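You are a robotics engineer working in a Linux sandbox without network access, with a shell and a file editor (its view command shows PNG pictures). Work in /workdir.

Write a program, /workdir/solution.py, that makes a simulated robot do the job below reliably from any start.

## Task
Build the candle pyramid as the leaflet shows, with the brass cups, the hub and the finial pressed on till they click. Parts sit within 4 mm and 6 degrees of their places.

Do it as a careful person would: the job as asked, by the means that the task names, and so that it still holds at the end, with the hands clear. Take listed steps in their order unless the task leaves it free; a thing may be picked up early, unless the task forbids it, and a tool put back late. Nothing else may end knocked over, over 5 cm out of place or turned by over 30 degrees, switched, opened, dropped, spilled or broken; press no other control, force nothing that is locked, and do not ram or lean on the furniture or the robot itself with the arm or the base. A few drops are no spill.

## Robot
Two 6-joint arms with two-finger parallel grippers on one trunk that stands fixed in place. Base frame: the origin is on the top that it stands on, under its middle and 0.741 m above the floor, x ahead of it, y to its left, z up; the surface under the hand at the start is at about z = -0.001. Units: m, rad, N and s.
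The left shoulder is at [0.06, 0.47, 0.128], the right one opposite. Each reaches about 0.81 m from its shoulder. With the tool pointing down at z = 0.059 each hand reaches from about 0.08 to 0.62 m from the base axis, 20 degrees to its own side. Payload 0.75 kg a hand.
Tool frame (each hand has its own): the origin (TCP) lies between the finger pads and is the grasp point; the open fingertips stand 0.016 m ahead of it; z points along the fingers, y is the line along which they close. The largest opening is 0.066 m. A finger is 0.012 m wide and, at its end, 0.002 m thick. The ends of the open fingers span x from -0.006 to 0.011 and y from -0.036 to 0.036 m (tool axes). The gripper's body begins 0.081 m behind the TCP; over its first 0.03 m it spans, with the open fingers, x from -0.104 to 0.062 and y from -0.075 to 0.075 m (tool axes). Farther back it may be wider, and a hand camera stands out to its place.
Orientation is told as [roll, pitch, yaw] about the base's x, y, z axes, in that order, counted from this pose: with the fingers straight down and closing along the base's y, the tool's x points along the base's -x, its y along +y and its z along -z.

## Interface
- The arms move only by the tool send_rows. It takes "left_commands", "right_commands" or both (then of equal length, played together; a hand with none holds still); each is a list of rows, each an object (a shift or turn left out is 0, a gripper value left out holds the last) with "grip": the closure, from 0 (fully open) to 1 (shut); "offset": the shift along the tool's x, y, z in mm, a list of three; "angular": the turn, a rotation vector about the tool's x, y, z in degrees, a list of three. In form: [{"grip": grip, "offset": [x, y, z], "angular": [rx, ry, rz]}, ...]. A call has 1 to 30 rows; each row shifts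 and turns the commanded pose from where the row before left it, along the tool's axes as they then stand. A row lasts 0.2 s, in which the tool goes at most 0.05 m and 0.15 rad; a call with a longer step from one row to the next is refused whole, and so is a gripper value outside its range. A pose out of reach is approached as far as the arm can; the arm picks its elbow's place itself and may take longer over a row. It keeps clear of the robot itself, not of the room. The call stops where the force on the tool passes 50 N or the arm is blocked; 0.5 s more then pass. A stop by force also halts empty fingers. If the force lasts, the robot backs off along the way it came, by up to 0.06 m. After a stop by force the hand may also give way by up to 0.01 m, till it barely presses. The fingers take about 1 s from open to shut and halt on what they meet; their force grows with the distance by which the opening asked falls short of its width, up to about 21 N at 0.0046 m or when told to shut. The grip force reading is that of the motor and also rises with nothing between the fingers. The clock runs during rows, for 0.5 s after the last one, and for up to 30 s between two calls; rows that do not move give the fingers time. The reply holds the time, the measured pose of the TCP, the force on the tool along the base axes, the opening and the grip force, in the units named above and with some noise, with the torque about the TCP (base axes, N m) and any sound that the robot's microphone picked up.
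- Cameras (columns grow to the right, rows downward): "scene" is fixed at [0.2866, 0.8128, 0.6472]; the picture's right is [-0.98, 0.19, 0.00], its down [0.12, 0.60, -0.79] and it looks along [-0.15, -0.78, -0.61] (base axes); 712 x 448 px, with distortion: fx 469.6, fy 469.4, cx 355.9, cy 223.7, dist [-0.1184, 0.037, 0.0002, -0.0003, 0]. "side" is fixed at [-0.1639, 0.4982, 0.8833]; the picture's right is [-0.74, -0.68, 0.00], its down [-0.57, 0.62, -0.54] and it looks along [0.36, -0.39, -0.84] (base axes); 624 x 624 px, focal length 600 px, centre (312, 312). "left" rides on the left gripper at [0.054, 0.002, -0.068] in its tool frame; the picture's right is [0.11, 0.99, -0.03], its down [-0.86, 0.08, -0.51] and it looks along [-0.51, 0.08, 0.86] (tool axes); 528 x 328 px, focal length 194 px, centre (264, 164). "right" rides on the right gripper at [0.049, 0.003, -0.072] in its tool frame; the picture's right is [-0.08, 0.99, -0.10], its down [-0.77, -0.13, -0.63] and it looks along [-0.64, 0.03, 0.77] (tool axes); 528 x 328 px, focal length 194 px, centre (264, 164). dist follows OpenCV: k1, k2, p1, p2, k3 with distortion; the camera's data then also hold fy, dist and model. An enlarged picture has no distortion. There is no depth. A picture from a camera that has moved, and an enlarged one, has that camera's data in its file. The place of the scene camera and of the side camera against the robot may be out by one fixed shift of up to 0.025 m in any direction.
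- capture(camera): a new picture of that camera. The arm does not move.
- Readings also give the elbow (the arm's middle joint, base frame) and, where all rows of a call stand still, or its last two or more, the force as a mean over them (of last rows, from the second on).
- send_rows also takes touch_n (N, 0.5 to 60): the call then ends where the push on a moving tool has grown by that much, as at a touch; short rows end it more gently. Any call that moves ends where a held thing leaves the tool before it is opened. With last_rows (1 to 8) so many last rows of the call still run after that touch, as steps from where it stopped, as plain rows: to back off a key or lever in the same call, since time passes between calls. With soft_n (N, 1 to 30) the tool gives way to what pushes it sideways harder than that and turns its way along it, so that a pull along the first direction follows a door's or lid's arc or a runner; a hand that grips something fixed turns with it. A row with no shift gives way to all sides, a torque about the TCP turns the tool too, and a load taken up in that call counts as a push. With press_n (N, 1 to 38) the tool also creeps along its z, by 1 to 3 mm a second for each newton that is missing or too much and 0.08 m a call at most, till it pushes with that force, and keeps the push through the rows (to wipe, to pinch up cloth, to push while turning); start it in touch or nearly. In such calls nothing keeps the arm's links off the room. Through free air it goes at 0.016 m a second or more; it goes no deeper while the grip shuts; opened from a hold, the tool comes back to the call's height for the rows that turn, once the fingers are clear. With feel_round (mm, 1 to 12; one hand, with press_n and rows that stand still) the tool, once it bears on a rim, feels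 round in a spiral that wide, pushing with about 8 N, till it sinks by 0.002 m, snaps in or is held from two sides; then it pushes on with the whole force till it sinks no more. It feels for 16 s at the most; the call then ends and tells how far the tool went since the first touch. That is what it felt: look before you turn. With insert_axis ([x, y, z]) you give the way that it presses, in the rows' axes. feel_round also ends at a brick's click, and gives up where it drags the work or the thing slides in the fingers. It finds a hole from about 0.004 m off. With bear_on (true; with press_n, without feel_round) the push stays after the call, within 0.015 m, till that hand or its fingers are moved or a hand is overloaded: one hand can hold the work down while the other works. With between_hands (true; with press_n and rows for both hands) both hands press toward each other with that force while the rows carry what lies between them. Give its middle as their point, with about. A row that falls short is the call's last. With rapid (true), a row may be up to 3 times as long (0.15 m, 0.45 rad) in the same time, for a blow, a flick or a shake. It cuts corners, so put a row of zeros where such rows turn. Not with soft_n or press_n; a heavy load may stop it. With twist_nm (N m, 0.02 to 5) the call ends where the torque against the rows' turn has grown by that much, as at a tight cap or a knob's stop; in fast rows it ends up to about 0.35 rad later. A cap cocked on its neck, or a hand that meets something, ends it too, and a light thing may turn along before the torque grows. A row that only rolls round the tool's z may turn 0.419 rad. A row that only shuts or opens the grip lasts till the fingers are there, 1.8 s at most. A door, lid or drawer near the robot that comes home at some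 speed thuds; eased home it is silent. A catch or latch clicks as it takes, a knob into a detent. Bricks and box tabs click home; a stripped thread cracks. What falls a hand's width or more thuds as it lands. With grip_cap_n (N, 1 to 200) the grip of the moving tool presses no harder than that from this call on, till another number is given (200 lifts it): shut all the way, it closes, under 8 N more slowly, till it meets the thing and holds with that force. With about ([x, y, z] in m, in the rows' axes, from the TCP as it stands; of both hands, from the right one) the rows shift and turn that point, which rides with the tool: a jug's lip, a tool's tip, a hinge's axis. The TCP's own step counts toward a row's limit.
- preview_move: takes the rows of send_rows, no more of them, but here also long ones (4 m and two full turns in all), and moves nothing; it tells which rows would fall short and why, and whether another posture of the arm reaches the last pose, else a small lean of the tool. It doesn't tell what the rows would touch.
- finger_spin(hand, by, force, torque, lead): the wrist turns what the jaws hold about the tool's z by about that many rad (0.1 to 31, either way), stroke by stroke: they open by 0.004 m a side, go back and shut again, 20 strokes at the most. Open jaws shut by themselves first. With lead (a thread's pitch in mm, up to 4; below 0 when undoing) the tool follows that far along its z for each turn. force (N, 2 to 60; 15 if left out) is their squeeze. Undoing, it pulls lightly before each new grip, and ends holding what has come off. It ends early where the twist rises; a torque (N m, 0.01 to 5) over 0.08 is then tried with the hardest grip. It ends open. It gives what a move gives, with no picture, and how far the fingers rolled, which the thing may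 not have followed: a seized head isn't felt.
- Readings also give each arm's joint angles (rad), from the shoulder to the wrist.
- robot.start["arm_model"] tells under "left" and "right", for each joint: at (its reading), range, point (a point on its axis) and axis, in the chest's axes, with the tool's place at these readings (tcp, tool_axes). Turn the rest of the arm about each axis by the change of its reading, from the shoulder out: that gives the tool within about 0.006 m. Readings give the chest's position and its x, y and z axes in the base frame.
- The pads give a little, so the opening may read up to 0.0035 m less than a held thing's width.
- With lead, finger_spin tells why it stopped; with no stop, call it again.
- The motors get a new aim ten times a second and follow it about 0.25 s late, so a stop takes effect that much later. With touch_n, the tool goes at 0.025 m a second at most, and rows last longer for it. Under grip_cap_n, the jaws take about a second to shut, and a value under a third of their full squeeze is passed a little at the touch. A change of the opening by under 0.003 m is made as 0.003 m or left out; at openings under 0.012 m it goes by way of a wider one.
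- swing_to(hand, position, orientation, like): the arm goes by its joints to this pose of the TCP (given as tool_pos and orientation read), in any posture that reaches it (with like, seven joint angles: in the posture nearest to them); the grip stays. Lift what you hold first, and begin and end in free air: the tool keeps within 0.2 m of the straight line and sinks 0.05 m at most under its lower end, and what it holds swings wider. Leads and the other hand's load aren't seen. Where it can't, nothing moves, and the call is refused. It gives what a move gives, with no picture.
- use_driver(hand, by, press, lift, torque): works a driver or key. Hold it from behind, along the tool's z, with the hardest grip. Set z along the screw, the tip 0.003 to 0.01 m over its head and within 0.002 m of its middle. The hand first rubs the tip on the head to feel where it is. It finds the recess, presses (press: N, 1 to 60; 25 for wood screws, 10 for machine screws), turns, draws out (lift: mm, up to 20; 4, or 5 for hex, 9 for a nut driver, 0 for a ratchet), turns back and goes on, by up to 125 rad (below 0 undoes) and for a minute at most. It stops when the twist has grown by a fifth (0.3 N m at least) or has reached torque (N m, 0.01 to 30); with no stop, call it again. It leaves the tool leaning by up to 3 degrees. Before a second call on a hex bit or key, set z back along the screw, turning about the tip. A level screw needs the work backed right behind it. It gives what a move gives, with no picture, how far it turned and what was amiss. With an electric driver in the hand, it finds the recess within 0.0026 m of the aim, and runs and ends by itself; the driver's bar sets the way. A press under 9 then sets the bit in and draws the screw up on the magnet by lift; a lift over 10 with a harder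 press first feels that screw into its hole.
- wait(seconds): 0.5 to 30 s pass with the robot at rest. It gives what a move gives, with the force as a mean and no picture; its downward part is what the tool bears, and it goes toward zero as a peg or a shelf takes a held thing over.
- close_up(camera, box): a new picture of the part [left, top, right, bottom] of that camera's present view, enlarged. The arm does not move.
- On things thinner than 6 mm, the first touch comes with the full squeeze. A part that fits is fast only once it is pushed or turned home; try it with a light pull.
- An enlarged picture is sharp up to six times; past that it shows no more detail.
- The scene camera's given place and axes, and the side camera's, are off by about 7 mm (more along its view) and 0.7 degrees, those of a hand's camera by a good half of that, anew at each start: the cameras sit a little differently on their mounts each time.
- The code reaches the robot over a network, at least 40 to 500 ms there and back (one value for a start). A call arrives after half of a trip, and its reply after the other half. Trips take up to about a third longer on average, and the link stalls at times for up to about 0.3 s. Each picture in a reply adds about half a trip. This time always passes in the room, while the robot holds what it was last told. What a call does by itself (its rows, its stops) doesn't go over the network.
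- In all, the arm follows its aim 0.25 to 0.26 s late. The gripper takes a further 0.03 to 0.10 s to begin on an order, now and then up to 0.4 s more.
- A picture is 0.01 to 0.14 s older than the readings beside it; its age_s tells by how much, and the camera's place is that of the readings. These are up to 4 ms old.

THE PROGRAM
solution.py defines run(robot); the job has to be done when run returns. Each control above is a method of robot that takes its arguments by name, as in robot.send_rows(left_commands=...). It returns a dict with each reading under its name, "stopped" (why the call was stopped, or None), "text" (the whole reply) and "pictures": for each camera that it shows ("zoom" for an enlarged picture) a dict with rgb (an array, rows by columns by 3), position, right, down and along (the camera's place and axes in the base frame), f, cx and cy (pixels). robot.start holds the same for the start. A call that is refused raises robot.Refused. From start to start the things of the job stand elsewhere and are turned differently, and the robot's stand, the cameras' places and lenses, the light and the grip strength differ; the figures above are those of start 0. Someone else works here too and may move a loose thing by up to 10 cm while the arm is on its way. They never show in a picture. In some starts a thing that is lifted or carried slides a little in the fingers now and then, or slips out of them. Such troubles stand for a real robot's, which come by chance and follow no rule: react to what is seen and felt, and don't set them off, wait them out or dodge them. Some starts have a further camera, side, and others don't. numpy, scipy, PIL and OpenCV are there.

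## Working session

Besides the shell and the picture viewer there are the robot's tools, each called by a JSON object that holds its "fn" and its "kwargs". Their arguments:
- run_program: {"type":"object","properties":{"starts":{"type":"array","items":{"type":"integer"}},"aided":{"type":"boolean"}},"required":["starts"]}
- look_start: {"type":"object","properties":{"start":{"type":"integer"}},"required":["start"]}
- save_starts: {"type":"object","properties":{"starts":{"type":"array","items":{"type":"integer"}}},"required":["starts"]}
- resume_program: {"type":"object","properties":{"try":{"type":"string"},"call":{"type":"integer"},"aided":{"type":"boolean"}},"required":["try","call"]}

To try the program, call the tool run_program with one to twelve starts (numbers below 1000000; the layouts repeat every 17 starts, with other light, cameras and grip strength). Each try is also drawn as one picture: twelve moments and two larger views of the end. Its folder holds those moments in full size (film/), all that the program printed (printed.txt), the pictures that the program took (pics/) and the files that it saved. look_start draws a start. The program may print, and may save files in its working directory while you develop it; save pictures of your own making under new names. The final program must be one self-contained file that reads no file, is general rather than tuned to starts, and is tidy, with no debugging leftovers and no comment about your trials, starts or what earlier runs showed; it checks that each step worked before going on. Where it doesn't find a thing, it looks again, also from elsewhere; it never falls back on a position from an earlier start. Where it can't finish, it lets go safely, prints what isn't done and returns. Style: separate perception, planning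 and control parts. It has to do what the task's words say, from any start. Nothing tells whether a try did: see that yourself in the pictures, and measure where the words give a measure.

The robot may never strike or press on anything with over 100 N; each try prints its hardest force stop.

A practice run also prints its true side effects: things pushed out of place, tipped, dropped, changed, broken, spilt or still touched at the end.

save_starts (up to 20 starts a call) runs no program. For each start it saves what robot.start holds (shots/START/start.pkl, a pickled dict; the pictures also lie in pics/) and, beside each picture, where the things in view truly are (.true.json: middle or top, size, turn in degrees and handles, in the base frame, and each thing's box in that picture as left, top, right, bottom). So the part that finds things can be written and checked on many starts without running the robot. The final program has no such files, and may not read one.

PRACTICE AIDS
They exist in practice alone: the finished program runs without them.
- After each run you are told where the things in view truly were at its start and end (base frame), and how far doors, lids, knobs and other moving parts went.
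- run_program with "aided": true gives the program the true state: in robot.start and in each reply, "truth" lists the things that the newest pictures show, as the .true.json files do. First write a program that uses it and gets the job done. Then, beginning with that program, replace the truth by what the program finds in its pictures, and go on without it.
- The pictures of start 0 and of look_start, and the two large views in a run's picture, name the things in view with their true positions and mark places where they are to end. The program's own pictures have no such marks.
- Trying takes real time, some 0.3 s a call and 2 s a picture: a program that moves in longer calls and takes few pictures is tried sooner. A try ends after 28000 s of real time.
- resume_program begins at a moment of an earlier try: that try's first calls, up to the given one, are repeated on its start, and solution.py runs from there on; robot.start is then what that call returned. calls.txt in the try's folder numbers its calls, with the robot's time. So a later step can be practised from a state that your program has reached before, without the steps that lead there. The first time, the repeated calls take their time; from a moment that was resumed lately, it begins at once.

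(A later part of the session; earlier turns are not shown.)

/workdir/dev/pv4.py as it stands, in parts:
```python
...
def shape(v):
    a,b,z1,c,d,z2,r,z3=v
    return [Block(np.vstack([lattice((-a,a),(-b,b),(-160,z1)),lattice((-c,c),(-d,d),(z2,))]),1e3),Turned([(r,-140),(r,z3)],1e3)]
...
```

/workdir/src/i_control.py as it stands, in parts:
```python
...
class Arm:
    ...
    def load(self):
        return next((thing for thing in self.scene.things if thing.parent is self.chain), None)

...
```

{"fn": "run_program", "kwargs": {"starts": [60,66,68,69,70,71,73,75,78,80,82,91], "aided": false}}

```text
start 60: the program ran to its end; ended at 2652 s after 1266 calls; force stops 0; side effects: none; picture: runs/033_start60/film.png
truly, at the start (base frame, m): pyramid base middle [0.329, 0.044, 0.021], turned -103.0 degrees; turntable middle [0.503, 0.29, 0.075], turned -21.0 degrees; turned pillar middle [0.487, 0.36, 0.061], turned 16.0 degrees; turned pillar middle [0.448, 0.204, 0.061], turned -49.0 degrees; cross beam middle [0.133, -0.198, 0.006], turned -11.0 degrees; slim red candle middle [0.383, 0.386, 0.031], turned 115.0 degrees; slim red candle middle [0.37, 0.334, 0.031], turned 55.0 degrees; slim red candle middle [0.357, 0.282, 0.031], turned -108.0 degrees; slim red candle middle [0.344, 0.229, 0.031], turned 79.0 degrees; wooden vane middle [0.346, -0.157, 0.025], turned 78.0 degrees; wooden vane middle [0.323, -0.27, 0.025], turned -102.0 degrees; wooden vane middle [0.394, -0.167, 0.025], turned 78.0 degrees; wooden vane middle [0.371, -0.279, 0.025], turned -102.0 degrees; wooden vane middle [0.442, -0.176, 0.025], turned 78.0 degrees; wooden vane middle [0.419, -0.289, 0.025], turned -102.0 degrees; brass candle cup middle [0.259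, 0.381, 0.004], turned 1.0 degrees
truly, at the end (base frame, m): pyramid base middle [0.329, 0.045, 0.021], turned -103.0 degrees; turntable middle [0.329, 0.045, 0.08], turned -166.0 degrees; turned pillar middle [0.341, 0.099, 0.061], turned -117.0 degrees; turned pillar middle [0.317, -0.009, 0.061], turned -16.0 degrees; cross beam middle [0.329, 0.045, 0.12], turned -103.0 degrees; slim red candle middle [0.267, 0.006, 0.046], turned -122.0 degrees; slim red candle middle [0.29, 0.108, 0.046], turned 57.0 degrees; slim red candle middle [0.391, 0.084, 0.046], turned 74.0 degrees; slim red candle middle [0.368, -0.017, 0.046], turned -68.0 degrees; wooden vane middle [0.361, -0.001, 0.153], turned -55.0 degrees; wooden vane middle [0.353, 0.098, 0.152], turned 65.0 degrees; wooden vane middle [0.304, -0.006, 0.153], turned -115.0 degrees; wooden vane middle [0.271, 0.042, 0.152], turned -175.0 degrees; wooden vane middle [0.385, 0.051, 0.153], turned 5.0 degrees; wooden vane middle [0.296, 0.093, 0.152], turned 125.0 degrees; brass candle cup middle [0.267, 0.006, 0.012], turned 47.0 degrees
The pyramid is built; 6 clicks were heard.

start 66: the program ran to its end; ended at 2882 s after 1530 calls; force stops 0; side effects: none; picture: runs/033_start66/film.png
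truly, at the start (base frame, m): pyramid base middle [0.37, 0.037, 0.029], turned -109.0 degrees; turntable middle [0.478, 0.301, 0.085], turned -125.0 degrees; turned pillar middle [0.464, 0.376, 0.07], turned -90.0 degrees; turned pillar middle [0.48, 0.212, 0.07], turned 34.0 degrees; cross beam middle [0.124, -0.286, 0.005], turned -72.0 degrees; slim red candle middle [0.356, 0.365, 0.039], turned 79.0 degrees; slim red candle middle [0.361, 0.311, 0.039], turned -108.0 degrees; slim red candle middle [0.367, 0.256, 0.039], turned -124.0 degrees; slim red candle middle [0.372, 0.201, 0.039], turned -103.0 degrees; wooden vane middle [0.368, -0.197, 0.034], turned 83.0 degrees; wooden vane middle [0.354, -0.313, 0.034], turned -97.0 degrees; wooden vane middle [0.418, -0.203, 0.034], turned 83.0 degrees; wooden vane middle [0.404, -0.319, 0.034], turned -97.0 degrees; wooden vane middle [0.468, -0.208, 0.034], turned 83.0 degrees; wooden vane middle [0.454, -0.325, 0.034], turned -97.0 degrees; brass candle cup middle [0.116, 0.204, 0.012], turned -85.0 degrees
truly, at the end (base frame, m): pyramid base middle [0.371, 0.038, 0.029], turned -109.0 degrees; turntable middle [0.371, 0.038, 0.089], turned -67.0 degrees; turned pillar middle [0.389, 0.092, 0.07], turned 57.0 degrees; turned pillar middle [0.353, -0.016, 0.07], turned 74.0 degrees; cross beam middle [0.371, 0.038, 0.13], turned -109.0 degrees; slim red candle middle [0.337, 0.106, 0.055], turned -45.0 degrees; slim red candle middle [0.405, -0.029, 0.054], turned -141.0 degrees; slim red candle middle [0.438, 0.072, 0.054], turned -36.0 degrees; slim red candle middle [0.304, 0.005, 0.055], turned -138.0 degrees; wooden vane middle [0.34, -0.014, 0.162], turned -121.0 degrees; wooden vane middle [0.398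, -0.015, 0.163], turned -61.0 degrees; wooden vane middle [0.342, 0.088, 0.164], turned 119.0 degrees; wooden vane middle [0.4, 0.086, 0.164], turned 59.0 degrees; wooden vane middle [0.429, 0.035, 0.164], turned -1.0 degrees; wooden vane middle [0.312, 0.037, 0.163], turned 179.0 degrees; brass candle cup middle [0.438, 0.072, 0.02], turned 137.0 degrees
Trying again, as the cup did not come along.
Trying again, as the cup is not under the fingers.
The pyramid is built; 6 clicks were heard.

start 68: the program ran to its end; ended at 2460 s after 1440 calls; force stops 0; side effects: none; picture: runs/033_start68/film.png
truly, at the start (base frame, m): pyramid base middle [0.394, 0.059, 0.03], turned 122.0 degrees; turntable middle [0.38, 0.367, 0.087], turned 88.0 degrees; turned pillar middle [0.408, 0.422, 0.072], turned -36.0 degrees; turned pillar middle [0.417, 0.254, 0.072], turned 3.0 degrees; cross beam middle [0.207, -0.161, 0.005], turned 85.0 degrees; slim red candle middle [0.297, 0.416, 0.04], turned 99.0 degrees; slim red candle middle [0.3, 0.36, 0.04], turned 123.0 degrees; slim red candle middle [0.303, 0.304, 0.04], turned -135.0 degrees; slim red candle middle [0.306, 0.248, 0.04], turned -129.0 degrees; wooden vane middle [0.394, -0.13, 0.035], turned 91.0 degrees; wooden vane middle [0.397, -0.25, 0.035], turned -89.0 degrees; wooden vane middle [0.445, -0.129, 0.035], turned 91.0 degrees; wooden vane middle [0.448, -0.248, 0.035], turned -89.0 degrees; wooden vane middle [0.497, -0.128, 0.035], turned 91.0 degrees; wooden vane middle [0.499, -0.247, 0.035], turned -89.0 degrees; brass candle cup middle [0.237, 0.413, 0.021], turned -44.0 degrees
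truly, at the end (base frame, m): pyramid base middle [0.393, 0.06, 0.03], turned 122.0 degrees; turntable middle [0.393, 0.06, 0.092], turned -70.0 degrees; turned pillar middle [0.362, 0.109, 0.072], turned 176.0 degrees; turned pillar middle [0.423, 0.011, 0.072], turned -28.0 degrees; cross beam middle [0.392, 0.06, 0.134], turned 122.0 degrees; slim red candle middle [0.375, -0.014, 0.056], turned 41.0 degrees; slim red candle middle [0.467, 0.043, 0.056], turned -55.0 degrees; slim red candle middle [0.318, 0.077, 0.056], turned -117.0 degrees; slim red candle middle [0.41, 0.135, 0.056], turned -111.0 degrees; wooden vane middle [0.422, 0.112, 0.167], turned 61.0 degrees; wooden vane middle [0.364, 0.008, 0.167], turned -119.0 degrees; wooden vane middle [0.362, 0.111, 0.167], turned 121.0 degrees; wooden vane middle [0.453, 0.061, 0.167], turned 1.0 degrees; wooden vane middle [0.423, 0.009, 0.167], turned -59.0 degrees; wooden vane middle [0.333, 0.059, 0.167], turned -179.0 degrees; brass candle cup middle [0.318, 0.077, 0.021], turned -101.0 degrees
Trying again, as a cup is not to be seen.
The pyramid is built; 6 clicks were heard.

start 69: the program ran to its end; ended at 2102 s after 1165 calls; force stops 0; side effects: none; picture: runs/033_start69/film.png
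truly, at the start (base frame, m): pyramid base middle [0.333, 0.013, 0.031], turned -97.0 degrees; turntable middle [0.411, 0.293, 0.093], turned -86.0 degrees; turned pillar middle [0.418, 0.362, 0.077], turned -173.0 degrees; turned pillar middle [0.41, 0.179, 0.077], turned -74.0 degrees; cross beam middle [0.136, -0.143, 0.004], turned -92.0 degrees; slim red candle middle [0.297, 0.367, 0.042], turned -148.0 degrees; slim red candle middle [0.295, 0.306, 0.042], turned -78.0 degrees; slim red candle middle [0.292, 0.245, 0.042], turned 99.0 degrees; slim red candle middle [0.289, 0.184, 0.042], turned 149.0 degrees; wooden vane middle [0.337, -0.186, 0.036], turned 88.0 degrees; wooden vane middle [0.331, -0.316, 0.036], turned -92.0 degrees; wooden vane middle [0.393, -0.189, 0.036], turned 88.0 degrees; wooden vane middle [0.387, -0.319, 0.036], turned -92.0 degrees; wooden vane middle [0.448, -0.191, 0.036], turned 88.0 degrees; wooden vane middle [0.443, -0.321, 0.036], turned -92.0 degrees; brass candle cup middle [0.232, 0.37, 0.021], turned 97.0 degrees
truly, at the end (base frame, m): pyramid base middle [0.332, 0.014, 0.031], turned -98.0 degrees; turntable middle [0.333, 0.013, 0.098], turned -95.0 degrees; turned pillar middle [0.341, 0.076, 0.077], turned 29.0 degrees; turned pillar middle [0.324, -0.049, 0.077], turned -51.0 degrees; cross beam middle [0.332, 0.013, 0.144], turned 82.0 degrees; slim red candle middle [0.266, -0.037, 0.059], turned 9.0 degrees; slim red candle middle [0.398, 0.064, 0.059], turned -145.0 degrees; slim red candle middle [0.383, -0.053, 0.059], turned -118.0 degrees; slim red candle middle [0.282, 0.08, 0.059], turned 141.0 degrees; wooden vane middle [0.301, -0.045, 0.179], turned -119.0 degrees; wooden vane middle [0.3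, 0.067, 0.181], turned 121.0 degrees; wooden vane middle [0.366, -0.044, 0.179], turned -59.0 degrees; wooden vane middle [0.398, 0.013, 0.18], turned 1.0 degrees; wooden vane middle [0.268, 0.01, 0.18], turned -179.0 degrees; wooden vane middle [0.365, 0.068, 0.181], turned 61.0 degrees; brass candle cup middle [0.383, -0.053, 0.021], turned -90.0 degrees
The pyramid is built; 6 clicks were heard.

start 70: the program ran to its end; ended at 2368 s after 1158 calls; force stops 0; side effects: none; picture: runs/033_start70/film.png
truly, at the start (base frame, m): pyramid base middle [0.288, 0.028, 0.026], turned -100.0 degrees; turntable middle [0.388, 0.305, 0.088], turned 179.0 degrees; turned pillar middle [0.402, 0.383, 0.072], turned -119.0 degrees; turned pillar middle [0.383, 0.199, 0.072], turned 38.0 degrees; cross beam middle [0.09, -0.233, 0.01], turned 151.0 degrees; slim red candle middle [0.28, 0.396, 0.037], turned -75.0 degrees; slim red candle middle [0.273, 0.334, 0.037], turned -120.0 degrees; slim red candle middle [0.267, 0.273, 0.037], turned -109.0 degrees; slim red candle middle [0.26, 0.211, 0.037], turned 69.0 degrees; wooden vane middle [0.3, -0.187, 0.031], turned 93.0 degrees; wooden vane middle [0.307, -0.319, 0.031], turned -87.0 degrees; wooden vane middle [0.357, -0.184, 0.031], turned 93.0 degrees; wooden vane middle [0.363, -0.316, 0.031], turned -87.0 degrees; wooden vane middle [0.413, -0.182, 0.031], turned 93.0 degrees; wooden vane middle [0.42, -0.314, 0.031], turned -87.0 degrees; brass candle cup middle [0.025, 0.223, 0.006], turned -87.0 degrees
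truly, at the end (base frame, m): pyramid base middle [0.287, 0.028, 0.026], turned -100.0 degrees; turntable middle [0.287, 0.027, 0.093], turned 85.0 degrees; turned pillar middle [0.277, -0.035, 0.072], turned -84.0 degrees; turned pillar middle [0.298, 0.091, 0.072], turned 29.0 degrees; cross beam middle [0.287, 0.028, 0.14], turned 80.0 degrees; slim red candle middle [0.238, 0.097, 0.054], turned 36.0 degrees; slim red candle middle [0.218, -0.02, 0.054], turned -159.0 degrees; slim red candle middle [0.356, 0.077, 0.054], turned -14.0 degrees; slim red candle middle [0.336, -0.041, 0.054], turned -152.0 degrees; wooden vane middle [0.262, -0.035, 0.175], turned -111.0 degrees; wooden vane middle [0.309, 0.088, 0.178], turned 69.0 degrees; wooden vane middle [0.351, 0.036, 0.178], turned 9.0 degrees; wooden vane middle [0.221, 0.016, 0.176], turned -171.0 degrees; wooden vane middle [0.244, 0.077, 0.177], turned 129.0 degrees; wooden vane middle [0.327, -0.025, 0.177], turned -51.0 degrees; brass candle cup middle [0.238, 0.097, 0.016], turned -66.0 degrees
The pyramid is built; 6 clicks were heard.

start 71: the program ran to its end; ended at 2258 s after 1296 calls; force stops 0; side effects: none; picture: runs/033_start71/film.png
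truly, at the start (base frame, m): pyramid base middle [0.268, 0.0, 0.025], turned -93.0 degrees; turntable middle [0.372, 0.277, 0.081], turned -170.0 degrees; turned pillar middle [0.418, 0.339, 0.067], turned -45.0 degrees; turned pillar middle [0.413, 0.172, 0.067], turned 48.0 degrees; cross beam middle [0.041, -0.133, 0.0], turned -174.0 degrees; slim red candle middle [0.307, 0.342, 0.035], turned 63.0 degrees; slim red candle middle [0.306, 0.287, 0.035], turned 171.0 degrees; slim red candle middle [0.304, 0.231, 0.035], turned 23.0 degrees; slim red candle middle [0.302, 0.175, 0.035], turned 122.0 degrees; wooden vane middle [0.271, -0.22, 0.03], turned 80.0 degrees; wooden vane middle [0.249, -0.337, 0.03], turned -100.0 degrees; wooden vane middle [0.321, -0.229, 0.03], turned 80.0 degrees; wooden vane middle [0.299, -0.346, 0.03], turned -100.0 degrees; wooden vane middle [0.371, -0.238, 0.03], turned 80.0 degrees; wooden vane middle [0.349, -0.355, 0.03], turned -100.0 degrees; brass candle cup middle [0.248, 0.344, 0.016], turned 152.0 degrees
truly, at the end (base frame, m): pyramid base middle [0.269, -0.004, 0.025], turned -93.0 degrees; turntable middle [0.269, -0.005, 0.086], turned 82.0 degrees; turned pillar middle [0.272, 0.053, 0.067], turned 117.0 degrees; turned pillar middle [0.266, -0.062, 0.067], turned -60.0 degrees; cross beam middle [0.269, -0.005, 0.128], turned 87.0 degrees; slim red candle middle [0.32, -0.061, 0.051], turned 57.0 degrees; slim red candle middle [0.326, 0.046, 0.051], turned -42.0 degrees; slim red candle middle [0.218, 0.053, 0.051], turned 5.0 degrees; slim red candle middle [0.212, -0.055, 0.051], turned -61.0 degrees; wooden vane middle [0.303, -0.054, 0.161], turned -54.0 degrees; wooden vane middle [0.293, 0.048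, 0.162], turned 66.0 degrees; wooden vane middle [0.209, -0.012, 0.161], turned -174.0 degrees; wooden vane middle [0.244, -0.06, 0.16], turned -114.0 degrees; wooden vane middle [0.234, 0.042, 0.162], turned 126.0 degrees; wooden vane middle [0.328, 0.0, 0.161], turned 6.0 degrees; brass candle cup middle [0.32, -0.061, 0.016], turned 139.0 degrees
The pyramid is built; 6 clicks were heard.

start 73: the program ran to its end; ended at 2668 s after 1290 calls; force stops 0; side effects: none; picture: runs/033_start73/film.png
truly, at the start (base frame, m): pyramid base middle [0.297, 0.053, 0.033], turned -88.0 degrees; turntable middle [0.375, 0.327, 0.095], turned -87.0 degrees; turned pillar middle [0.401, 0.391, 0.079], turned -90.0 degrees; turned pillar middle [0.408, 0.207, 0.079], turned 128.0 degrees; cross beam middle [0.25, -0.126, 0.024], turned -51.0 degrees; slim red candle middle [0.279, 0.385, 0.044], turned -14.0 degrees; slim red candle middle [0.282, 0.324, 0.044], turned -16.0 degrees; slim red candle middle [0.285, 0.263, 0.044], turned -29.0 degrees; slim red candle middle [0.287, 0.202, 0.044], turned 176.0 degrees; wooden vane middle [0.356, -0.134, 0.038], turned 92.0 degrees; wooden vane middle [0.361, -0.265, 0.038], turned -88.0 degrees; wooden vane middle [0.412, -0.132, 0.038], turned 92.0 degrees; wooden vane middle [0.417, -0.263, 0.038], turned -88.0 degrees; wooden vane middle [0.467, -0.13, 0.038], turned 92.0 degrees; wooden vane middle [0.473, -0.26, 0.038], turned -88.0 degrees; brass candle cup middle [0.059, 0.216, 0.013], turned -157.0 degrees
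truly, at the end (base frame, m): pyramid base middle [0.295, 0.056, 0.033], turned -88.0 degrees; turntable middle [0.295, 0.056, 0.1], turned 5.0 degrees; turned pillar middle [0.297, -0.008, 0.079], turned -27.0 degrees; turned pillar middle [0.292, 0.119, 0.079], turned 160.0 degrees; cross beam middle [0.295, 0.056, 0.146], turned -87.0 degrees; slim red candle middle [0.234, 0.112, 0.061], turned 123.0 degrees; slim red candle middle [0.352, 0.117, 0.061], turned -74.0 degrees; slim red candle middle [0.356, -0.001, 0.061], turned 153.0 degrees; slim red candle middle [0.238, -0.006, 0.061], turned -47.0 degrees; wooden vane middle [0.23, 0.05, 0.183], turned -175.0 degrees; wooden vane middle [0.322, 0.115, 0.182], turned 65.0 degrees; wooden vane middle [0.333, 0.003, 0.182], turned -55.0 degrees; wooden vane middle [0.36, 0.062, 0.182], turned 5.0 degrees; wooden vane middle [0.257, 0.109, 0.182], turned 125.0 degrees; wooden vane middle [0.268, -0.004, 0.182], turned -115.0 degrees; brass candle cup middle [0.352, 0.117, 0.023], turned 118.0 degrees
The pyramid is built; 6 clicks were heard.

start 75: the program ran to its end; ended at 2449 s after 1308 calls; force stops 0; side effects: none; picture: runs/033_start75/film.png
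truly, at the start (base frame, m): pyramid base middle [0.287, 0.011, 0.026], turned -114.0 degrees; turntable middle [0.408, 0.262, 0.084], turned -115.0 degrees; turned pillar middle [0.421, 0.328, 0.069], turned -94.0 degrees; turned pillar middle [0.39, 0.158, 0.069], turned -64.0 degrees; cross beam middle [0.031, -0.223, 0.009], turned -157.0 degrees; slim red candle middle [0.309, 0.349, 0.036], turned 46.0 degrees; slim red candle middle [0.299, 0.292, 0.036], turned -155.0 degrees; slim red candle middle [0.288, 0.235, 0.036], turned 65.0 degrees; slim red candle middle [0.278, 0.178, 0.036], turned -5.0 degrees; wooden vane middle [0.251, -0.179, 0.03], turned 88.0 degrees; wooden vane middle [0.246, -0.302, 0.03], turned -92.0 degrees; wooden vane middle [0.304, -0.181, 0.03], turned 88.0 degrees; wooden vane middle [0.299, -0.304, 0.03], turned -92.0 degrees; wooden vane middle [0.356, -0.183, 0.03], turned 88.0 degrees; wooden vane middle [0.352, -0.306, 0.03], turned -92.0 degrees; brass candle cup middle [0.248, 0.36, 0.016], turned 66.0 degrees
truly, at the end (base frame, m): pyramid base middle [0.286, 0.01, 0.026], turned -114.0 degrees; turntable middle [0.286, 0.01, 0.089], turned 108.0 degrees; turned pillar middle [0.311, 0.065, 0.069], turned 2.0 degrees; turned pillar middle [0.262, -0.044, 0.069], turned -1.0 degrees; cross beam middle [0.286, 0.01, 0.132], turned 66.0 degrees; slim red candle middle [0.213, -0.018, 0.052], turned 156.0 degrees; slim red candle middle [0.314, -0.064, 0.052], turned -59.0 degrees; slim red candle middle [0.36, 0.038, 0.052], turned 130.0 degrees; slim red candle middle [0.258, 0.084, 0.052], turned -78.0 degrees; wooden vane middle [0.26, -0.045, 0.167], turned -115.0 degrees; wooden vane middle [0.251, 0.061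, 0.166], turned 125.0 degrees; wooden vane middle [0.225, 0.005, 0.166], turned -175.0 degrees; wooden vane middle [0.348, 0.016, 0.166], turned 5.0 degrees; wooden vane middle [0.312, 0.066, 0.166], turned 65.0 degrees; wooden vane middle [0.321, -0.04, 0.167], turned -55.0 degrees; brass candle cup middle [0.314, -0.063, 0.016], turned -93.0 degrees
The pyramid is built; 6 clicks were heard.

start 78: the program ran to its end; ended at 2358 s after 1312 calls; force stops 0; side effects: none; picture: runs/033_start78/film.png
truly, at the start (base frame, m): pyramid base middle [0.405, 0.039, 0.029], turned 75.0 degrees; turntable middle [0.457, 0.274, 0.087], turned -159.0 degrees; turned pillar middle [0.487, 0.368, 0.072], turned -123.0 degrees; turned pillar middle [0.461, 0.198, 0.072], turned -178.0 degrees; cross beam middle [0.107, -0.098, 0.016], turned 125.0 degrees; slim red candle middle [0.374, 0.385, 0.04], turned 103.0 degrees; slim red candle middle [0.366, 0.328, 0.04], turned -39.0 degrees; slim red candle middle [0.358, 0.272, 0.04], turned 14.0 degrees; slim red candle middle [0.349, 0.215, 0.04], turned 5.0 degrees; wooden vane middle [0.287, -0.16, 0.034], turned 90.0 degrees; wooden vane middle [0.286, -0.282, 0.034], turned -90.0 degrees; wooden vane middle [0.339, -0.16, 0.034], turned 90.0 degrees; wooden vane middle [0.338, -0.282, 0.034], turned -90.0 degrees; wooden vane middle [0.391, -0.16, 0.034], turned 90.0 degrees; wooden vane middle [0.39, -0.283, 0.034], turned -90.0 degrees; brass candle cup middle [0.126, 0.298, 0.011], turned -148.0 degrees
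truly, at the end (base frame, m): pyramid base middle [0.405, 0.039, 0.029], turned 75.0 degrees; turntable middle [0.404, 0.04, 0.092], turned -131.0 degrees; turned pillar middle [0.39, -0.018, 0.072], turned 83.0 degrees; turned pillar middle [0.42, 0.097, 0.072], turned -178.0 degrees; cross beam middle [0.405, 0.04, 0.135], turned 75.0 degrees; slim red candle middle [0.337, 0.0, 0.055], turned -166.0 degrees; slim red candle middle [0.444, -0.029, 0.056], turned 10.0 degrees; slim red candle middle [0.472, 0.079, 0.055], turned -165.0 degrees; slim red candle middle [0.366, 0.107, 0.055], turned -99.0 degrees; wooden vane middle [0.37, -0.009, 0.169], turned -124.0 degrees; wooden vane middle [0.343, 0.046, 0.168], turned 176.0 degrees; wooden vane middle [0.377, 0.096, 0.168], turned 116.0 degrees; wooden vane middle [0.438, 0.091, 0.168], turned 56.0 degrees; wooden vane middle [0.465, 0.036, 0.169], turned -4.0 degrees; wooden vane middle [0.43, -0.014, 0.17], turned -64.0 degrees; brass candle cup middle [0.472, 0.079, 0.02], turned 32.0 degrees
The pyramid is built; 6 clicks were heard.

start 80: the program ran to its end; ended at 3194 s after 1638 calls; force stops 1, the hardest at 70 N; side effects: none; picture: runs/033_start80/film.png
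truly, at the start (base frame, m): pyramid base middle [0.36, -0.004, 0.023], turned 49.0 degrees; turntable middle [0.403, 0.263, 0.081], turned 36.0 degrees; turned pillar middle [0.464, 0.327, 0.066], turned -12.0 degrees; turned pillar middle [0.427, 0.159, 0.066], turned 140.0 degrees; cross beam middle [0.081, -0.231, -0.003], turned 80.0 degrees; slim red candle middle [0.352, 0.351, 0.033], turned -114.0 degrees; slim red candle middle [0.34, 0.295, 0.033], turned 76.0 degrees; slim red candle middle [0.328, 0.239, 0.033], turned 148.0 degrees; slim red candle middle [0.315, 0.183, 0.033], turned 93.0 degrees; wooden vane middle [0.306, -0.214, 0.028], turned 71.0 degrees; wooden vane middle [0.266, -0.33, 0.028], turned -109.0 degrees; wooden vane middle [0.355, -0.231, 0.028], turned 71.0 degrees; wooden vane middle [0.315, -0.347, 0.028], turned -109.0 degrees; wooden vane middle [0.405, -0.248, 0.028], turned 71.0 degrees; wooden vane middle [0.365, -0.365, 0.028], turned -109.0 degrees; brass candle cup middle [0.124, 0.346, 0.005], turned 179.0 degrees
truly, at the end (base frame, m): pyramid base middle [0.358, -0.002, 0.023], turned 49.0 degrees; turntable middle [0.357, -0.002, 0.086], turned 37.0 degrees; turned pillar middle [0.397, 0.042, 0.066], turned 53.0 degrees; turned pillar middle [0.318, -0.048, 0.066], turned 54.0 degrees; cross beam middle [0.357, -0.003, 0.129], turned 49.0 degrees; slim red candle middle [0.436, 0.003, 0.049], turned 159.0 degrees; slim red candle middle [0.279, -0.008, 0.049], turned 140.0 degrees; slim red candle middle [0.352, 0.076, 0.049], turned 122.0 degrees; slim red candle middle [0.363, -0.081, 0.049], turned 112.0 degrees; wooden vane middle [0.404, 0.037, 0.163], turned 40.0 degrees; wooden vane middle [0.3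, 0.018, 0.163], turned 160.0 degrees; wooden vane middle [0.311, -0.042, 0.164], turned -140.0 degrees; wooden vane middle [0.346, 0.058, 0.163], turned 100.0 degrees; wooden vane middle [0.415, -0.023, 0.164], turned -20.0 degrees; wooden vane middle [0.368, -0.063, 0.163], turned -80.0 degrees; brass candle cup middle [0.279, -0.008, 0.014], turned 33.0 degrees
Trying again, as the vane does not go in.
Trying again, as the vane does not go in.
Trying again, as the vane does not go in.
Trying again, as stopped in row 8 (right hand): the force on the tool passed its limit at 70 N (the readings are from after the stop); the commanded pose is now the measured one.
The pyramid is built; 6 clicks were heard.

start 82: the program ran to its end; ended at 2437 s after 1358 calls; force stops 0; side effects: none; picture: runs/033_start82/film.png
truly, at the start (base frame, m): pyramid base middle [0.245, 0.039, 0.021], turned -98.0 degrees; turntable middle [0.391, 0.25, 0.077], turned -58.0 degrees; turned pillar middle [0.397, 0.359, 0.063], turned -143.0 degrees; turned pillar middle [0.374, 0.193, 0.063], turned 99.0 degrees; cross beam middle [0.109, -0.181, 0.013], turned -88.0 degrees; slim red candle middle [0.287, 0.374, 0.031], turned -143.0 degrees; slim red candle middle [0.279, 0.319, 0.031], turned 115.0 degrees; slim red candle middle [0.272, 0.263, 0.031], turned -175.0 degrees; slim red candle middle [0.264, 0.208, 0.031], turned 66.0 degrees; wooden vane middle [0.23, -0.138, 0.025], turned 97.0 degrees; wooden vane middle [0.244, -0.257, 0.025], turned -83.0 degrees; wooden vane middle [0.281, -0.132, 0.025], turned 97.0 degrees; wooden vane middle [0.294, -0.251, 0.025], turned -83.0 degrees; wooden vane middle [0.331, -0.127, 0.025], turned 97.0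 degrees; wooden vane middle [0.345, -0.245, 0.025], turned -83.0 degrees; brass candle cup middle [0.039, 0.314, 0.003], turned -137.0 degrees
truly, at the end (base frame, m): pyramid base middle [0.245, 0.039, 0.021], turned -98.0 degrees; turntable middle [0.246, 0.039, 0.082], turned -175.0 degrees; turned pillar middle [0.237, -0.018, 0.063], turned 46.0 degrees; turned pillar middle [0.254, 0.096, 0.063], turned -60.0 degrees; cross beam middle [0.245, 0.039, 0.124], turned -98.0 degrees; slim red candle middle [0.291, -0.022, 0.046], turned 163.0 degrees; slim red candle middle [0.185, -0.006, 0.046], turned 62.0 degrees; slim red candle middle [0.199, 0.1, 0.047], turned 101.0 degrees; slim red candle middle [0.307, 0.085, 0.046], turned -168.0 degrees; wooden vane middle [0.187, 0.03, 0.157], turned -172.0 degrees; wooden vane middle [0.209, 0.085, 0.158], turned 128.0 degrees; wooden vane middle [0.223, -0.017, 0.157], turned -112.0 degrees; wooden vane middle [0.305, 0.046, 0.157], turned 8.0 degrees; wooden vane middle [0.282, -0.009, 0.157], turned -52.0 degrees; wooden vane middle [0.269, 0.093, 0.157], turned 68.0 degrees; brass candle cup middle [0.184, -0.006, 0.012], turned -134.0 degrees
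Trying again, as a cup is not to be seen.
Trying again, as the vane does not go in.
The pyramid is built; 6 clicks were heard.

start 91: the program ran to its end; ended at 2562 s after 1339 calls; force stops 0; side effects: none; picture: runs/033_start91/film.png
truly, at the start (base frame, m): pyramid base middle [0.386, 0.055, 0.025], turned -76.0 degrees; turntable middle [0.383, 0.315, 0.084], turned 153.0 degrees; turned pillar middle [0.383, 0.414, 0.069], turned -85.0 degrees; turned pillar middle [0.386, 0.237, 0.069], turned 63.0 degrees; cross beam middle [0.216, -0.206, 0.009], turned 133.0 degrees; slim red candle middle [0.266, 0.412, 0.035], turned 73.0 degrees; slim red candle middle [0.267, 0.353, 0.035], turned 128.0 degrees; slim red candle middle [0.268, 0.294, 0.035], turned 119.0 degrees; slim red candle middle [0.269, 0.235, 0.035], turned -170.0 degrees; wooden vane middle [0.399, -0.129, 0.029], turned 103.0 degrees; wooden vane middle [0.428, -0.251, 0.029], turned -77.0 degrees; wooden vane middle [0.452, -0.117, 0.029], turned 103.0 degrees; wooden vane middle [0.48, -0.239, 0.029], turned -77.0 degrees; wooden vane middle [0.504, -0.105, 0.029], turned 103.0 degrees; wooden vane middle [0.532, -0.227, 0.029], turned -77.0 degrees; brass candle cup middle [0.156, 0.25, 0.006], turned 78.0 degrees
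truly, at the end (base frame, m): pyramid base middle [0.385, 0.055, 0.025], turned -76.0 degrees; turntable middle [0.385, 0.056, 0.089], turned -80.0 degrees; turned pillar middle [0.371, 0.114, 0.069], turned 49.0 degrees; turned pillar middle [0.4, -0.004, 0.069], turned 60.0 degrees; cross beam middle [0.385, 0.055, 0.133], turned 103.0 degrees; slim red candle middle [0.344, -0.014, 0.052], turned -169.0 degrees; slim red candle middle [0.454, 0.013, 0.052], turned 128.0 degrees; slim red candle middle [0.317, 0.097, 0.052], turned -122.0 degrees; slim red candle middle [0.427, 0.123, 0.052], turned 24.0 degrees; wooden vane middle [0.415, 0.002, 0.169], turned -62.0 degrees; wooden vane middle [0.356, 0.112, 0.167], turned 118.0 degrees; wooden vane middle [0.418, 0.11, 0.168], turned 58.0 degrees; wooden vane middle [0.448, 0.055, 0.168], turned -2.0 degrees; wooden vane middle [0.322, 0.059, 0.168], turned 178.0 degrees; wooden vane middle [0.352, 0.004, 0.169], turned -122.0 degrees; brass candle cup middle [0.344, -0.014, 0.015], turned 91.0 degrees
The pyramid is built; 6 clicks were heard.
```

View /workdir/runs/033_start80/film.png

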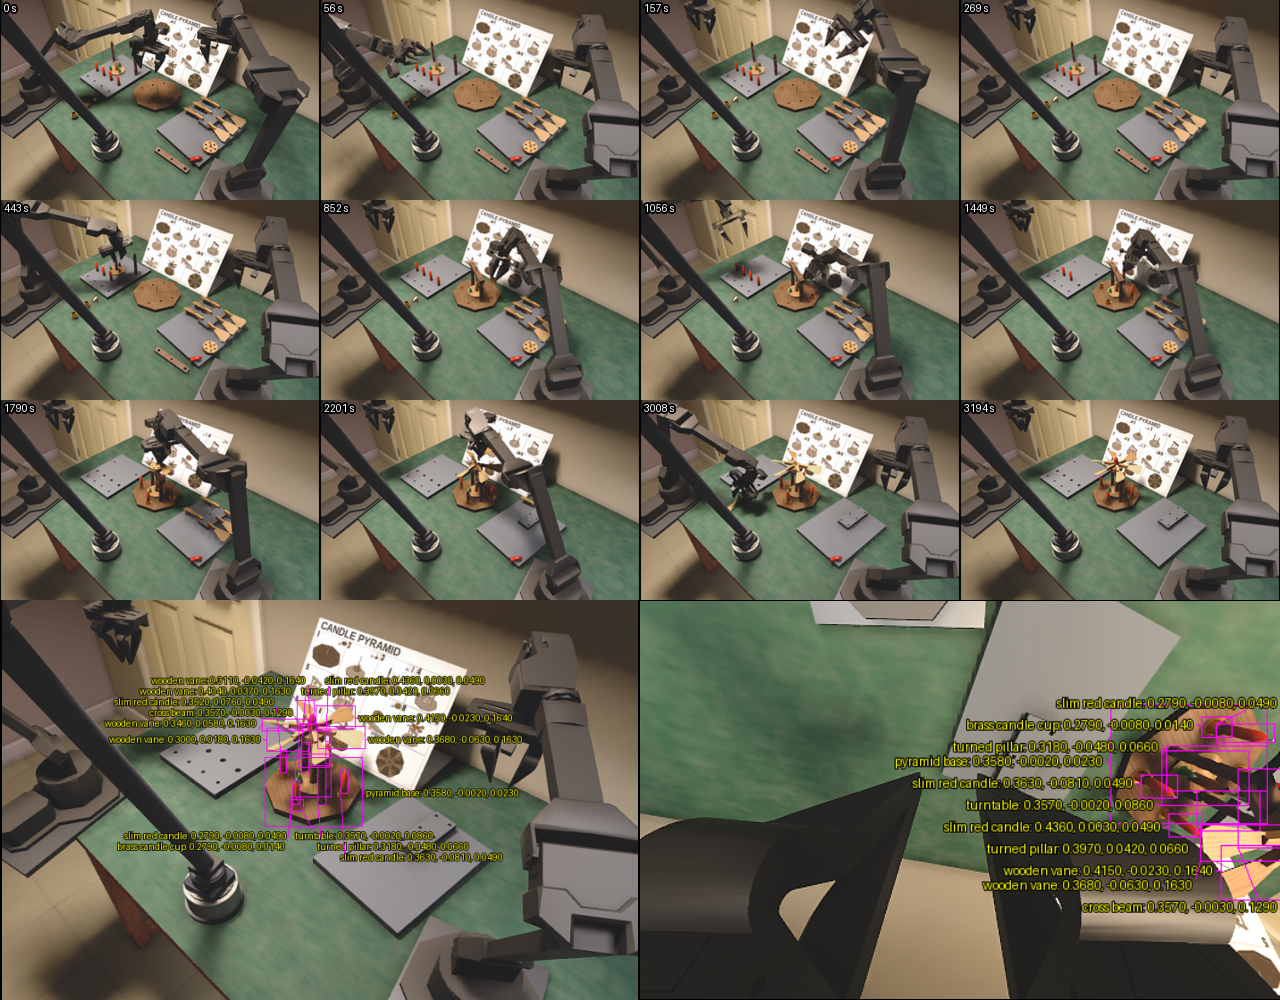

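```bash
cd /workdir/runs/033_start80; ls; ls film; ls pics | wc -l; head -5 calls.txt | cut -c1-250; grep -n -i -E "stop|snap|click" calls.txt | cut -c1-300 | head -20; cat /workdir/dev/tail.py | head -80
```

```text
calls.txt
film
film.png
pics
printed.txt
solution.py
00_0s.png
01_56s.png
02_157s.png
03_269s.png
04_443s.png
05_852s.png
06_1056s.png
07_1449s.png
08_1790s.png
09_2201s.png
10_3008s.png
11_3194s.png
550
1 1.4 s swing_to
2 5.4 s send_rows
3 6.3 s swing_to
4 12.5 s send_rows
5 13.5 s swing_to


# ---------------- development logging (not part of the final program) ----------------
import pickle as _pk, time as _time, traceback as _tb, io as _io, zlib as _zl
np.set_printoptions(precision=2, suppress=True, linewidth=200)
_G = globals()
class _P(_pk.Pickler):
    names = None
    def persistent_id(s, o):
        if _P.names is None: _P.names = {id(v): k for k, v in _G.items() if not k.startswith('_') and isinstance(v, (type, Kind, Shape))}; _P.names.update({id(v): 'STEPS[%d]' % i for i, v in enumerate(STEPS)})
        if id(o) in _P.names: return _P.names[id(o)]
        if isinstance(o, _Log): return '_robot'
        if isinstance(o, Kind): return '_leaflet:%r' % float(o.shape.extent[1] / 210)
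        if isinstance(o, np.ndarray) and o.dtype == np.uint8 and o.ndim == 3: return '_blank'
class _U(_pk.Unpickler):
    def persistent_load(s, n):
        if n == '_blank': return np.zeros((328, 528, 3), 'u1')
        if n.startswith('_leaflet') and n not in _G: _G[n] = leaflet_kind(float(n[9:]))
        return STEPS[int(n[6])] if n.startswith('STEPS[') else _G.get(n)
CANDLE_TRAY, VANE_TRAY = (Kind('tray', GREY, Shape([box((x - 144.5, x + 144.5), (-115, 115), (0, 17.5), 3)], grain=25)) for x in (49.75, -68.25))
def _upgrade(S):
    for t in list(S.things):
        if t.kind in (CANDLE_TRAY, VANE_TRAY):
            old, k = t.pose(), t.kind; t.kind = TRAY; t.put(None, old @ shift(k.shape.centre[0], 0, 0), doubt(1, 1))
            if k is VANE_TRAY: S.add(RACK).put(t, t.pose(), doubt(1, 1))
def _dumps(o):
    f = _io.BytesIO(); _P(f).dump(o); return _zl.compress(f.getvalue(), 1)
def _loads(b): return _U(_io.BytesIO(_zl.decompress(b))).load()
Picture.__getstate__ = lambda s: {k: v for k, v in s.__dict__.items() if k not in ('raw', 'image', 'edge_maps', 'ridge_maps')}
_LIGHT = [False]; _WALL = {}
Belief.__getstate__ = lambda s: {} if _LIGHT[0] else s.__dict__
class _Log:
    def __init__(s, robot):
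        s.r = robot; s.start = robot.start; s.Refused = robot.Refused; s.f = open('log.pkl', 'wb'); s.n = 0; s.put('start', {}, robot.start)
    def put(s, n, k, r):
        r = dict(r); r['pictures'] = {c: {a: b for a, b in p.items() if a != 'rgb'} for c, p in r.get('pictures', {}).items()}
        _pk.dump((s.n, n, k, r), s.f); s.f.flush()
    def note(s, tag, o, light=True):
        _LIGHT[0] = light; _pk.dump((s.n, 'note', tag, _dumps(o)), s.f); s.f.flush(); _LIGHT[0] = False
    def __getattr__(s, n):
        def f(**k):
            s.n += 1; t0 = _time.time(); r = getattr(s.r, n)(**k); s.put(n, k, r); _WALL[n] = _WALL.get(n, 0) + np.array([1, _time.time() - t0])
            if r['stopped']: print('   STOP', s.n, r['stopped'][:130])
            for key in r:
                if 'sound' in key or 'heard' in key or 'micro' in key: print('   SOUND', s.n, key, r[key])
            return r
        return f
def _wrap(cls, name):
    def deco(g):
        if hasattr(cls, name):
            f = getattr(cls, name); setattr(cls, name, lambda *a, **k: g(f, *a, **k))
    return deco
def _hooks():
    @_wrap(Arm, 'photograph')
    def _(f, s, *a, **k):
        p = f(s, *a, **k); p.n = _robot.n; return p
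    @_wrap(Scene, 'observe')
    def _(f, s, thing, pictures, *a, **k):
        before = thing.pose(); J = thing.jacobian_in(pictures[0])
        _robot.note('observe', (s, thing, pictures, J @ s.belief.covariance @ J.T))
        q = f(s, thing, pictures, *a, **k); after = thing.pose()
        _robot.note('observed', (s, thing, pictures, q))
        print('   see %s %s q=%.2f moved %s tilt %.1f turn %.1f' % (thing.kind.name, [p.n for p in pictures], q, (after - before)[:3, 3].round(1),
              angle_between(after[:3, 2], UP) / DEG, norm(twist_of(inverse(before) @ after)[3:]) / DEG))
        return q
    @_wrap(Scene, 'finds')
    def _(f, s, kind, pictures, *a, **k):
        r = f(s, kind, pictures, *a, **k); _robot.note('finds', (s, kind, pictures, a, k, r))
        print('   finds', kind.name, _robot.n, [(*apply(p, kind.shape.centre).round().astype(int).tolist(), round(angle_between(p[:3, 2], UP) / DEG)) for p in r]); return r
    @_wrap(Lookout, 'overview')
    def _(f, s, *a, **k):
        r = f(s, *a, **k); _robot.note('overview', (s, r), False); return r
    @_wrap(Lookout, 'survey')
    def _(f, s):
        f(s); _robot.note('survey', s, False)
    @_wrap(Lookout, 'calibrate')
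    def _(f, s):
        f(s); print(' k', 1 / s.arms[0].chain.size, 'base', s.base.pose()[:3, 3] / s.arms[0].chain.size, twist_of(s.base.pose())[5] / DEG)
        for c in s.scene.chains: print(' ', c.side, twist_of(c.mount.value) * np.repeat([1, 57.3], 3), c.offsets.value * 1000, twist_of(inverse(c.bracket) @ c.camera.value) * np.repeat([1, 57.3], 3))
    if '_more_hooks' in _G: _more_hooks()
```

```bash
cd /workdir; python - <<'E'
import glob,cv2,numpy as np
ims=[]
for s in [60,66,68,69,70,71,73,75,78,80,82,91]:
    f=sorted(glob.glob(f'runs/033_start{s}/film/*.png'))[-1];im=cv2.imread(f)
    if not ims: print(im.shape)
    h,w=im.shape[:2];c=im[int(.08*h):int(.68*h),int(.28*w):int(.68*w)]
    c=cv2.resize(c,(400,375),interpolation=cv2.INTER_CUBIC);cv2.putText(c,str(s),(5,22),0,.8,(0,255,255),2);ims.append(c)
cv2.imwrite('view/ends033.png',np.vstack([np.hstack(ims[i:i+4]) for i in (0,4,8)]))
E
cd runs/033_start80; ls pics | grep png | tail -130 | tr '\n' ' '; awk '$2>2150 && ($4=="close_up"||$4=="capture"){printf "%s@%d ",$1,$2}' calls.txt
```

```text
(400, 640, 3)
1656_zoom.png 165_zoom.png 1681_zoom.png 1684_zoom.png 168_zoom.png 1710_zoom.png 173_zoom.png 176_zoom.png 179_zoom.png 184_zoom.png 191_zoom.png 194_zoom.png 200_zoom.png 210_zoom.png 214_zoom.png 215_zoom.png 245_zoom.png 250_zoom.png 253_zoom.png 257_zoom.png 269_zoom.png 272_zoom.png 273_zoom.png 294_zoom.png 298_zoom.png 301_zoom.png 307_zoom.png 316_zoom.png 318_zoom.png 319_zoom.png 324_zoom.png 343_zoom.png 348_zoom.png 352_zoom.png 356_zoom.png 366_zoom.png 369_zoom.png 370_zoom.png 374_zoom.png 378_zoom.png 406_zoom.png 411_zoom.png 414_zoom.png 421_zoom.png 431_zoom.png 435_zoom.png 436_zoom.png 441_zoom.png 464_zoom.png 467_zoom.png 470_zoom.png 474_zoom.png 499_zoom.png 503_zoom.png 507_zoom.png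 516_zoom.png 527_zoom.png 530_zoom.png 531_zoom.png 535_zoom.png 559_zoom.png 563_zoom.png 567_zoom.png 572_zoom.png 582_zoom.png 585_zoom.png 586_zoom.png 604_zoom.png 607_zoom.png 611_zoom.png 616_zoom.png 626_zoom.png 629_zoom.png 630_zoom.png 632_zoom.png 633_zoom.png 655_zoom.png 658_zoom.png 662_zoom.png 669_zoom.png 679_zoom.png 682_zoom.png 683_zoom.png 703_zoom.png 707_zoom.png 710_zoom.png 715_zoom.png 725_zoom.png 729_zoom.png 742_zoom.png 746_zoom.png 750_zoom.png 760_zoom.png 763_zoom.png 764_zoom.png 785_zoom.png 790_zoom.png 793_zoom.png 798_zoom.png 810_zoom.png 812_zoom.png 813_zoom.png 831_zoom.png 834_zoom.png 838_zoom.png 842_zoom.png 852_zoom.png 854_zoom.png 855_zoom.png 873_zoom.png 878_zoom.png 882_zoom.png 887_zoom.png 897_zoom.png 900_zoom.png 901_zoom.png 905_zoom.png 908_zoom.png 937_zoom.png 940_zoom.png 943_zoom.png 947_zoom.png 957_zoom.png 960_zoom.png 961_zoom.png 964_zoom.png 984_zoom.png 988_zoom.png 991_zoom.png 996_zoom.png 1112@2166 1122@2179 1132@2191 1140@2201 1146@2208 1156@2220 1162@2238 1166@2249 1169@2257 1173@2267 1179@2291 1180@2291 1183@2299 1187@2314 1198@2334 1204@2342 1209@2348 1215@2357 1220@2363 1224@2369 1229@2384 1233@2396 1238@2413 1241@2421 1247@2446 1257@2462 1261@2472 1265@2481 1274@2493 1277@2504 1278@2505 1282@2515 1287@2532 1297@2549 1304@2558 1309@2565 1314@2572 1320@2579 1326@2588 1333@2607 1337@2620 1340@2627 1343@2633 1349@2655 1360@2672 1365@2681 1369@2690 1374@2703 1384@2716 1386@2722 1396@2740 1400@2750 1404@2760 1414@2773 1416@2778 1427@2796 1430@2803 1435@2815 1446@2829 1450@2844 1451@2845 1455@2854 1459@2869 1480@2904 1484@2920 1487@2926 1491@2934 1502@2949 1505@2961 1517@2991 1520@2997 1525@3010 1535@3022 1538@3036 1539@3037 1558@3061 1564@3080 1567@3086 1571@3094 1580@3107 1583@3118 1584@3118 1609@3148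 1612@3157 1637@3188 
```

View /workdir/view/ends033.png

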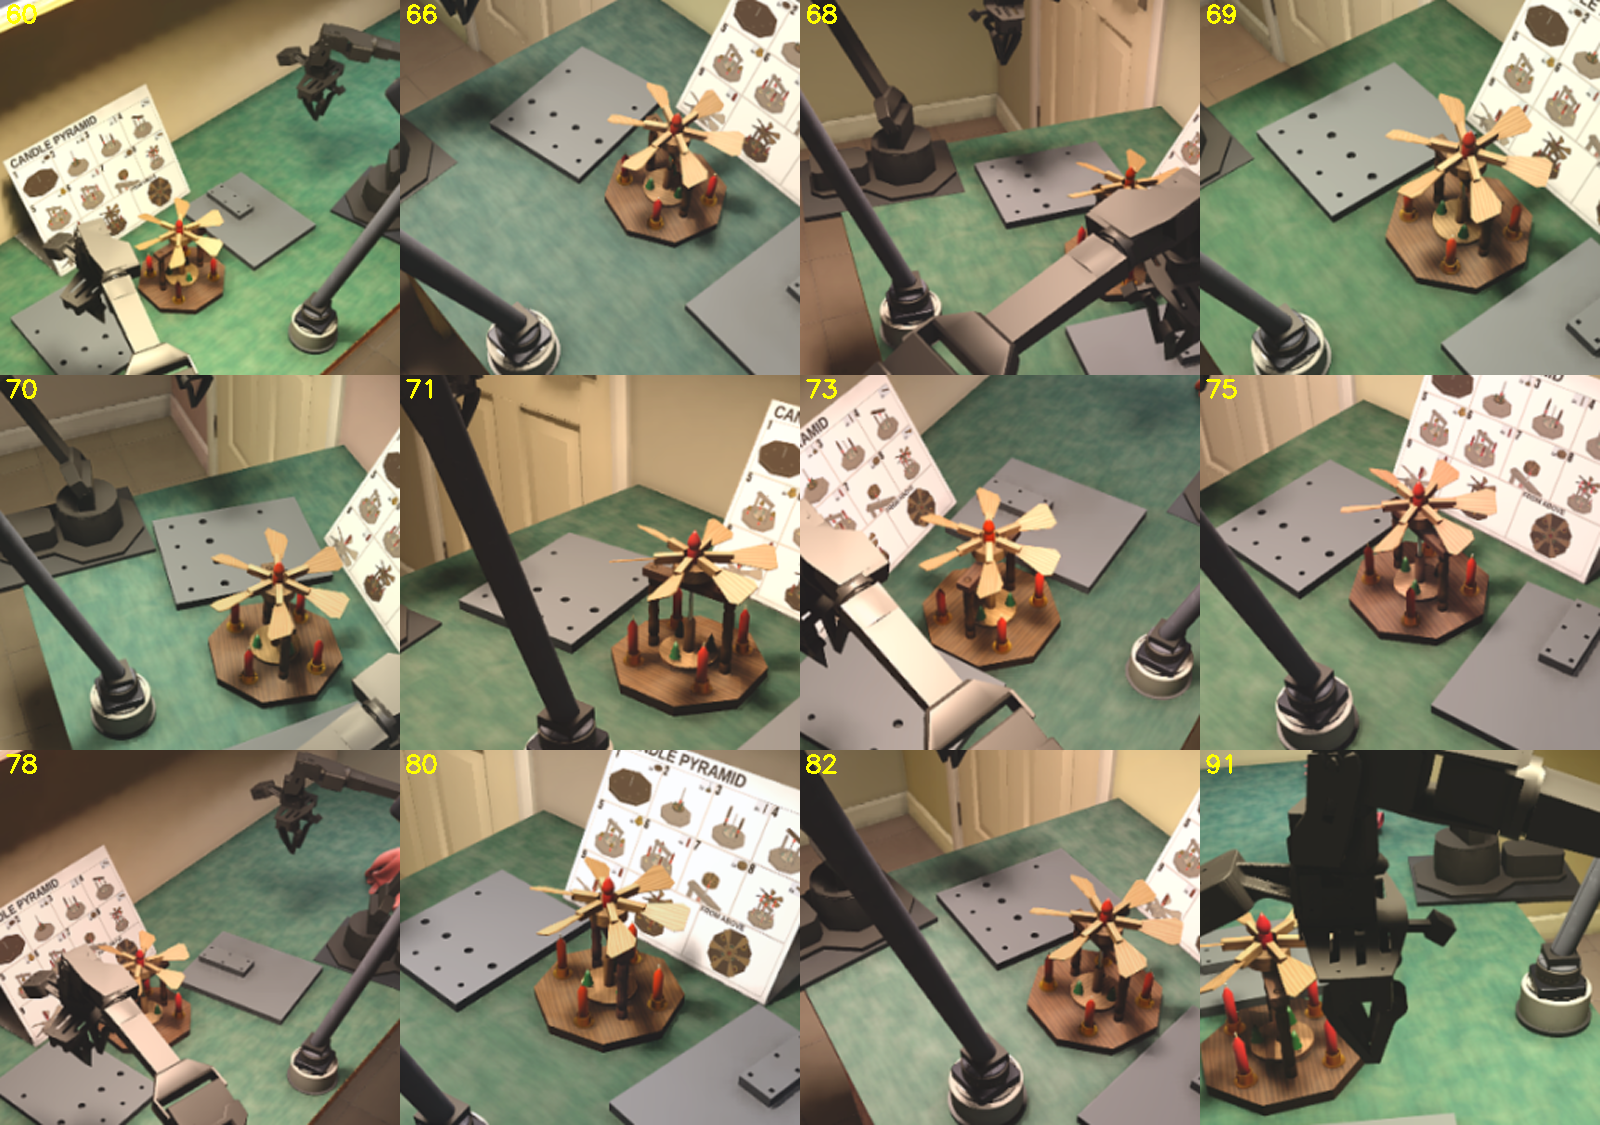

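```bash
cd /workdir; python - <<'E'
import glob,cv2,numpy as np,json,os
d='runs/033_start80/'
fs=sorted(glob.glob(d+'pics/*.png'),key=lambda f:int(os.path.basename(f).split('_')[0]))
fs=[f for f in fs if not os.path.basename(f).startswith('000')]
calls=[l.split() for l in open(d+'calls.txt')]
pc=[c for c in calls if c[3] in('close_up','capture')]
print(len(fs),len(pc))
ims=[]
for f,c in zip(fs,pc):
    if 1100<int(c[0])<1490:
        j=json.load(open(f[:-4]+'.json'))
        im=cv2.resize(cv2.imread(f),(240,150),interpolation=cv2.INTER_AREA)
        cv2.putText(im,c[0]+' '+' '.join('%d'%(1000*v) for v in j['position']),(3,14),0,.45,(0,255,255),1);ims.append(im)
while len(ims)%8: ims.append(ims[0]*0)
cv2.imwrite('view/s80.png',np.vstack([np.hstack(ims[i:i+8]) for i in range(0,len(ims),8)]))
E
```

```text
271 271
```

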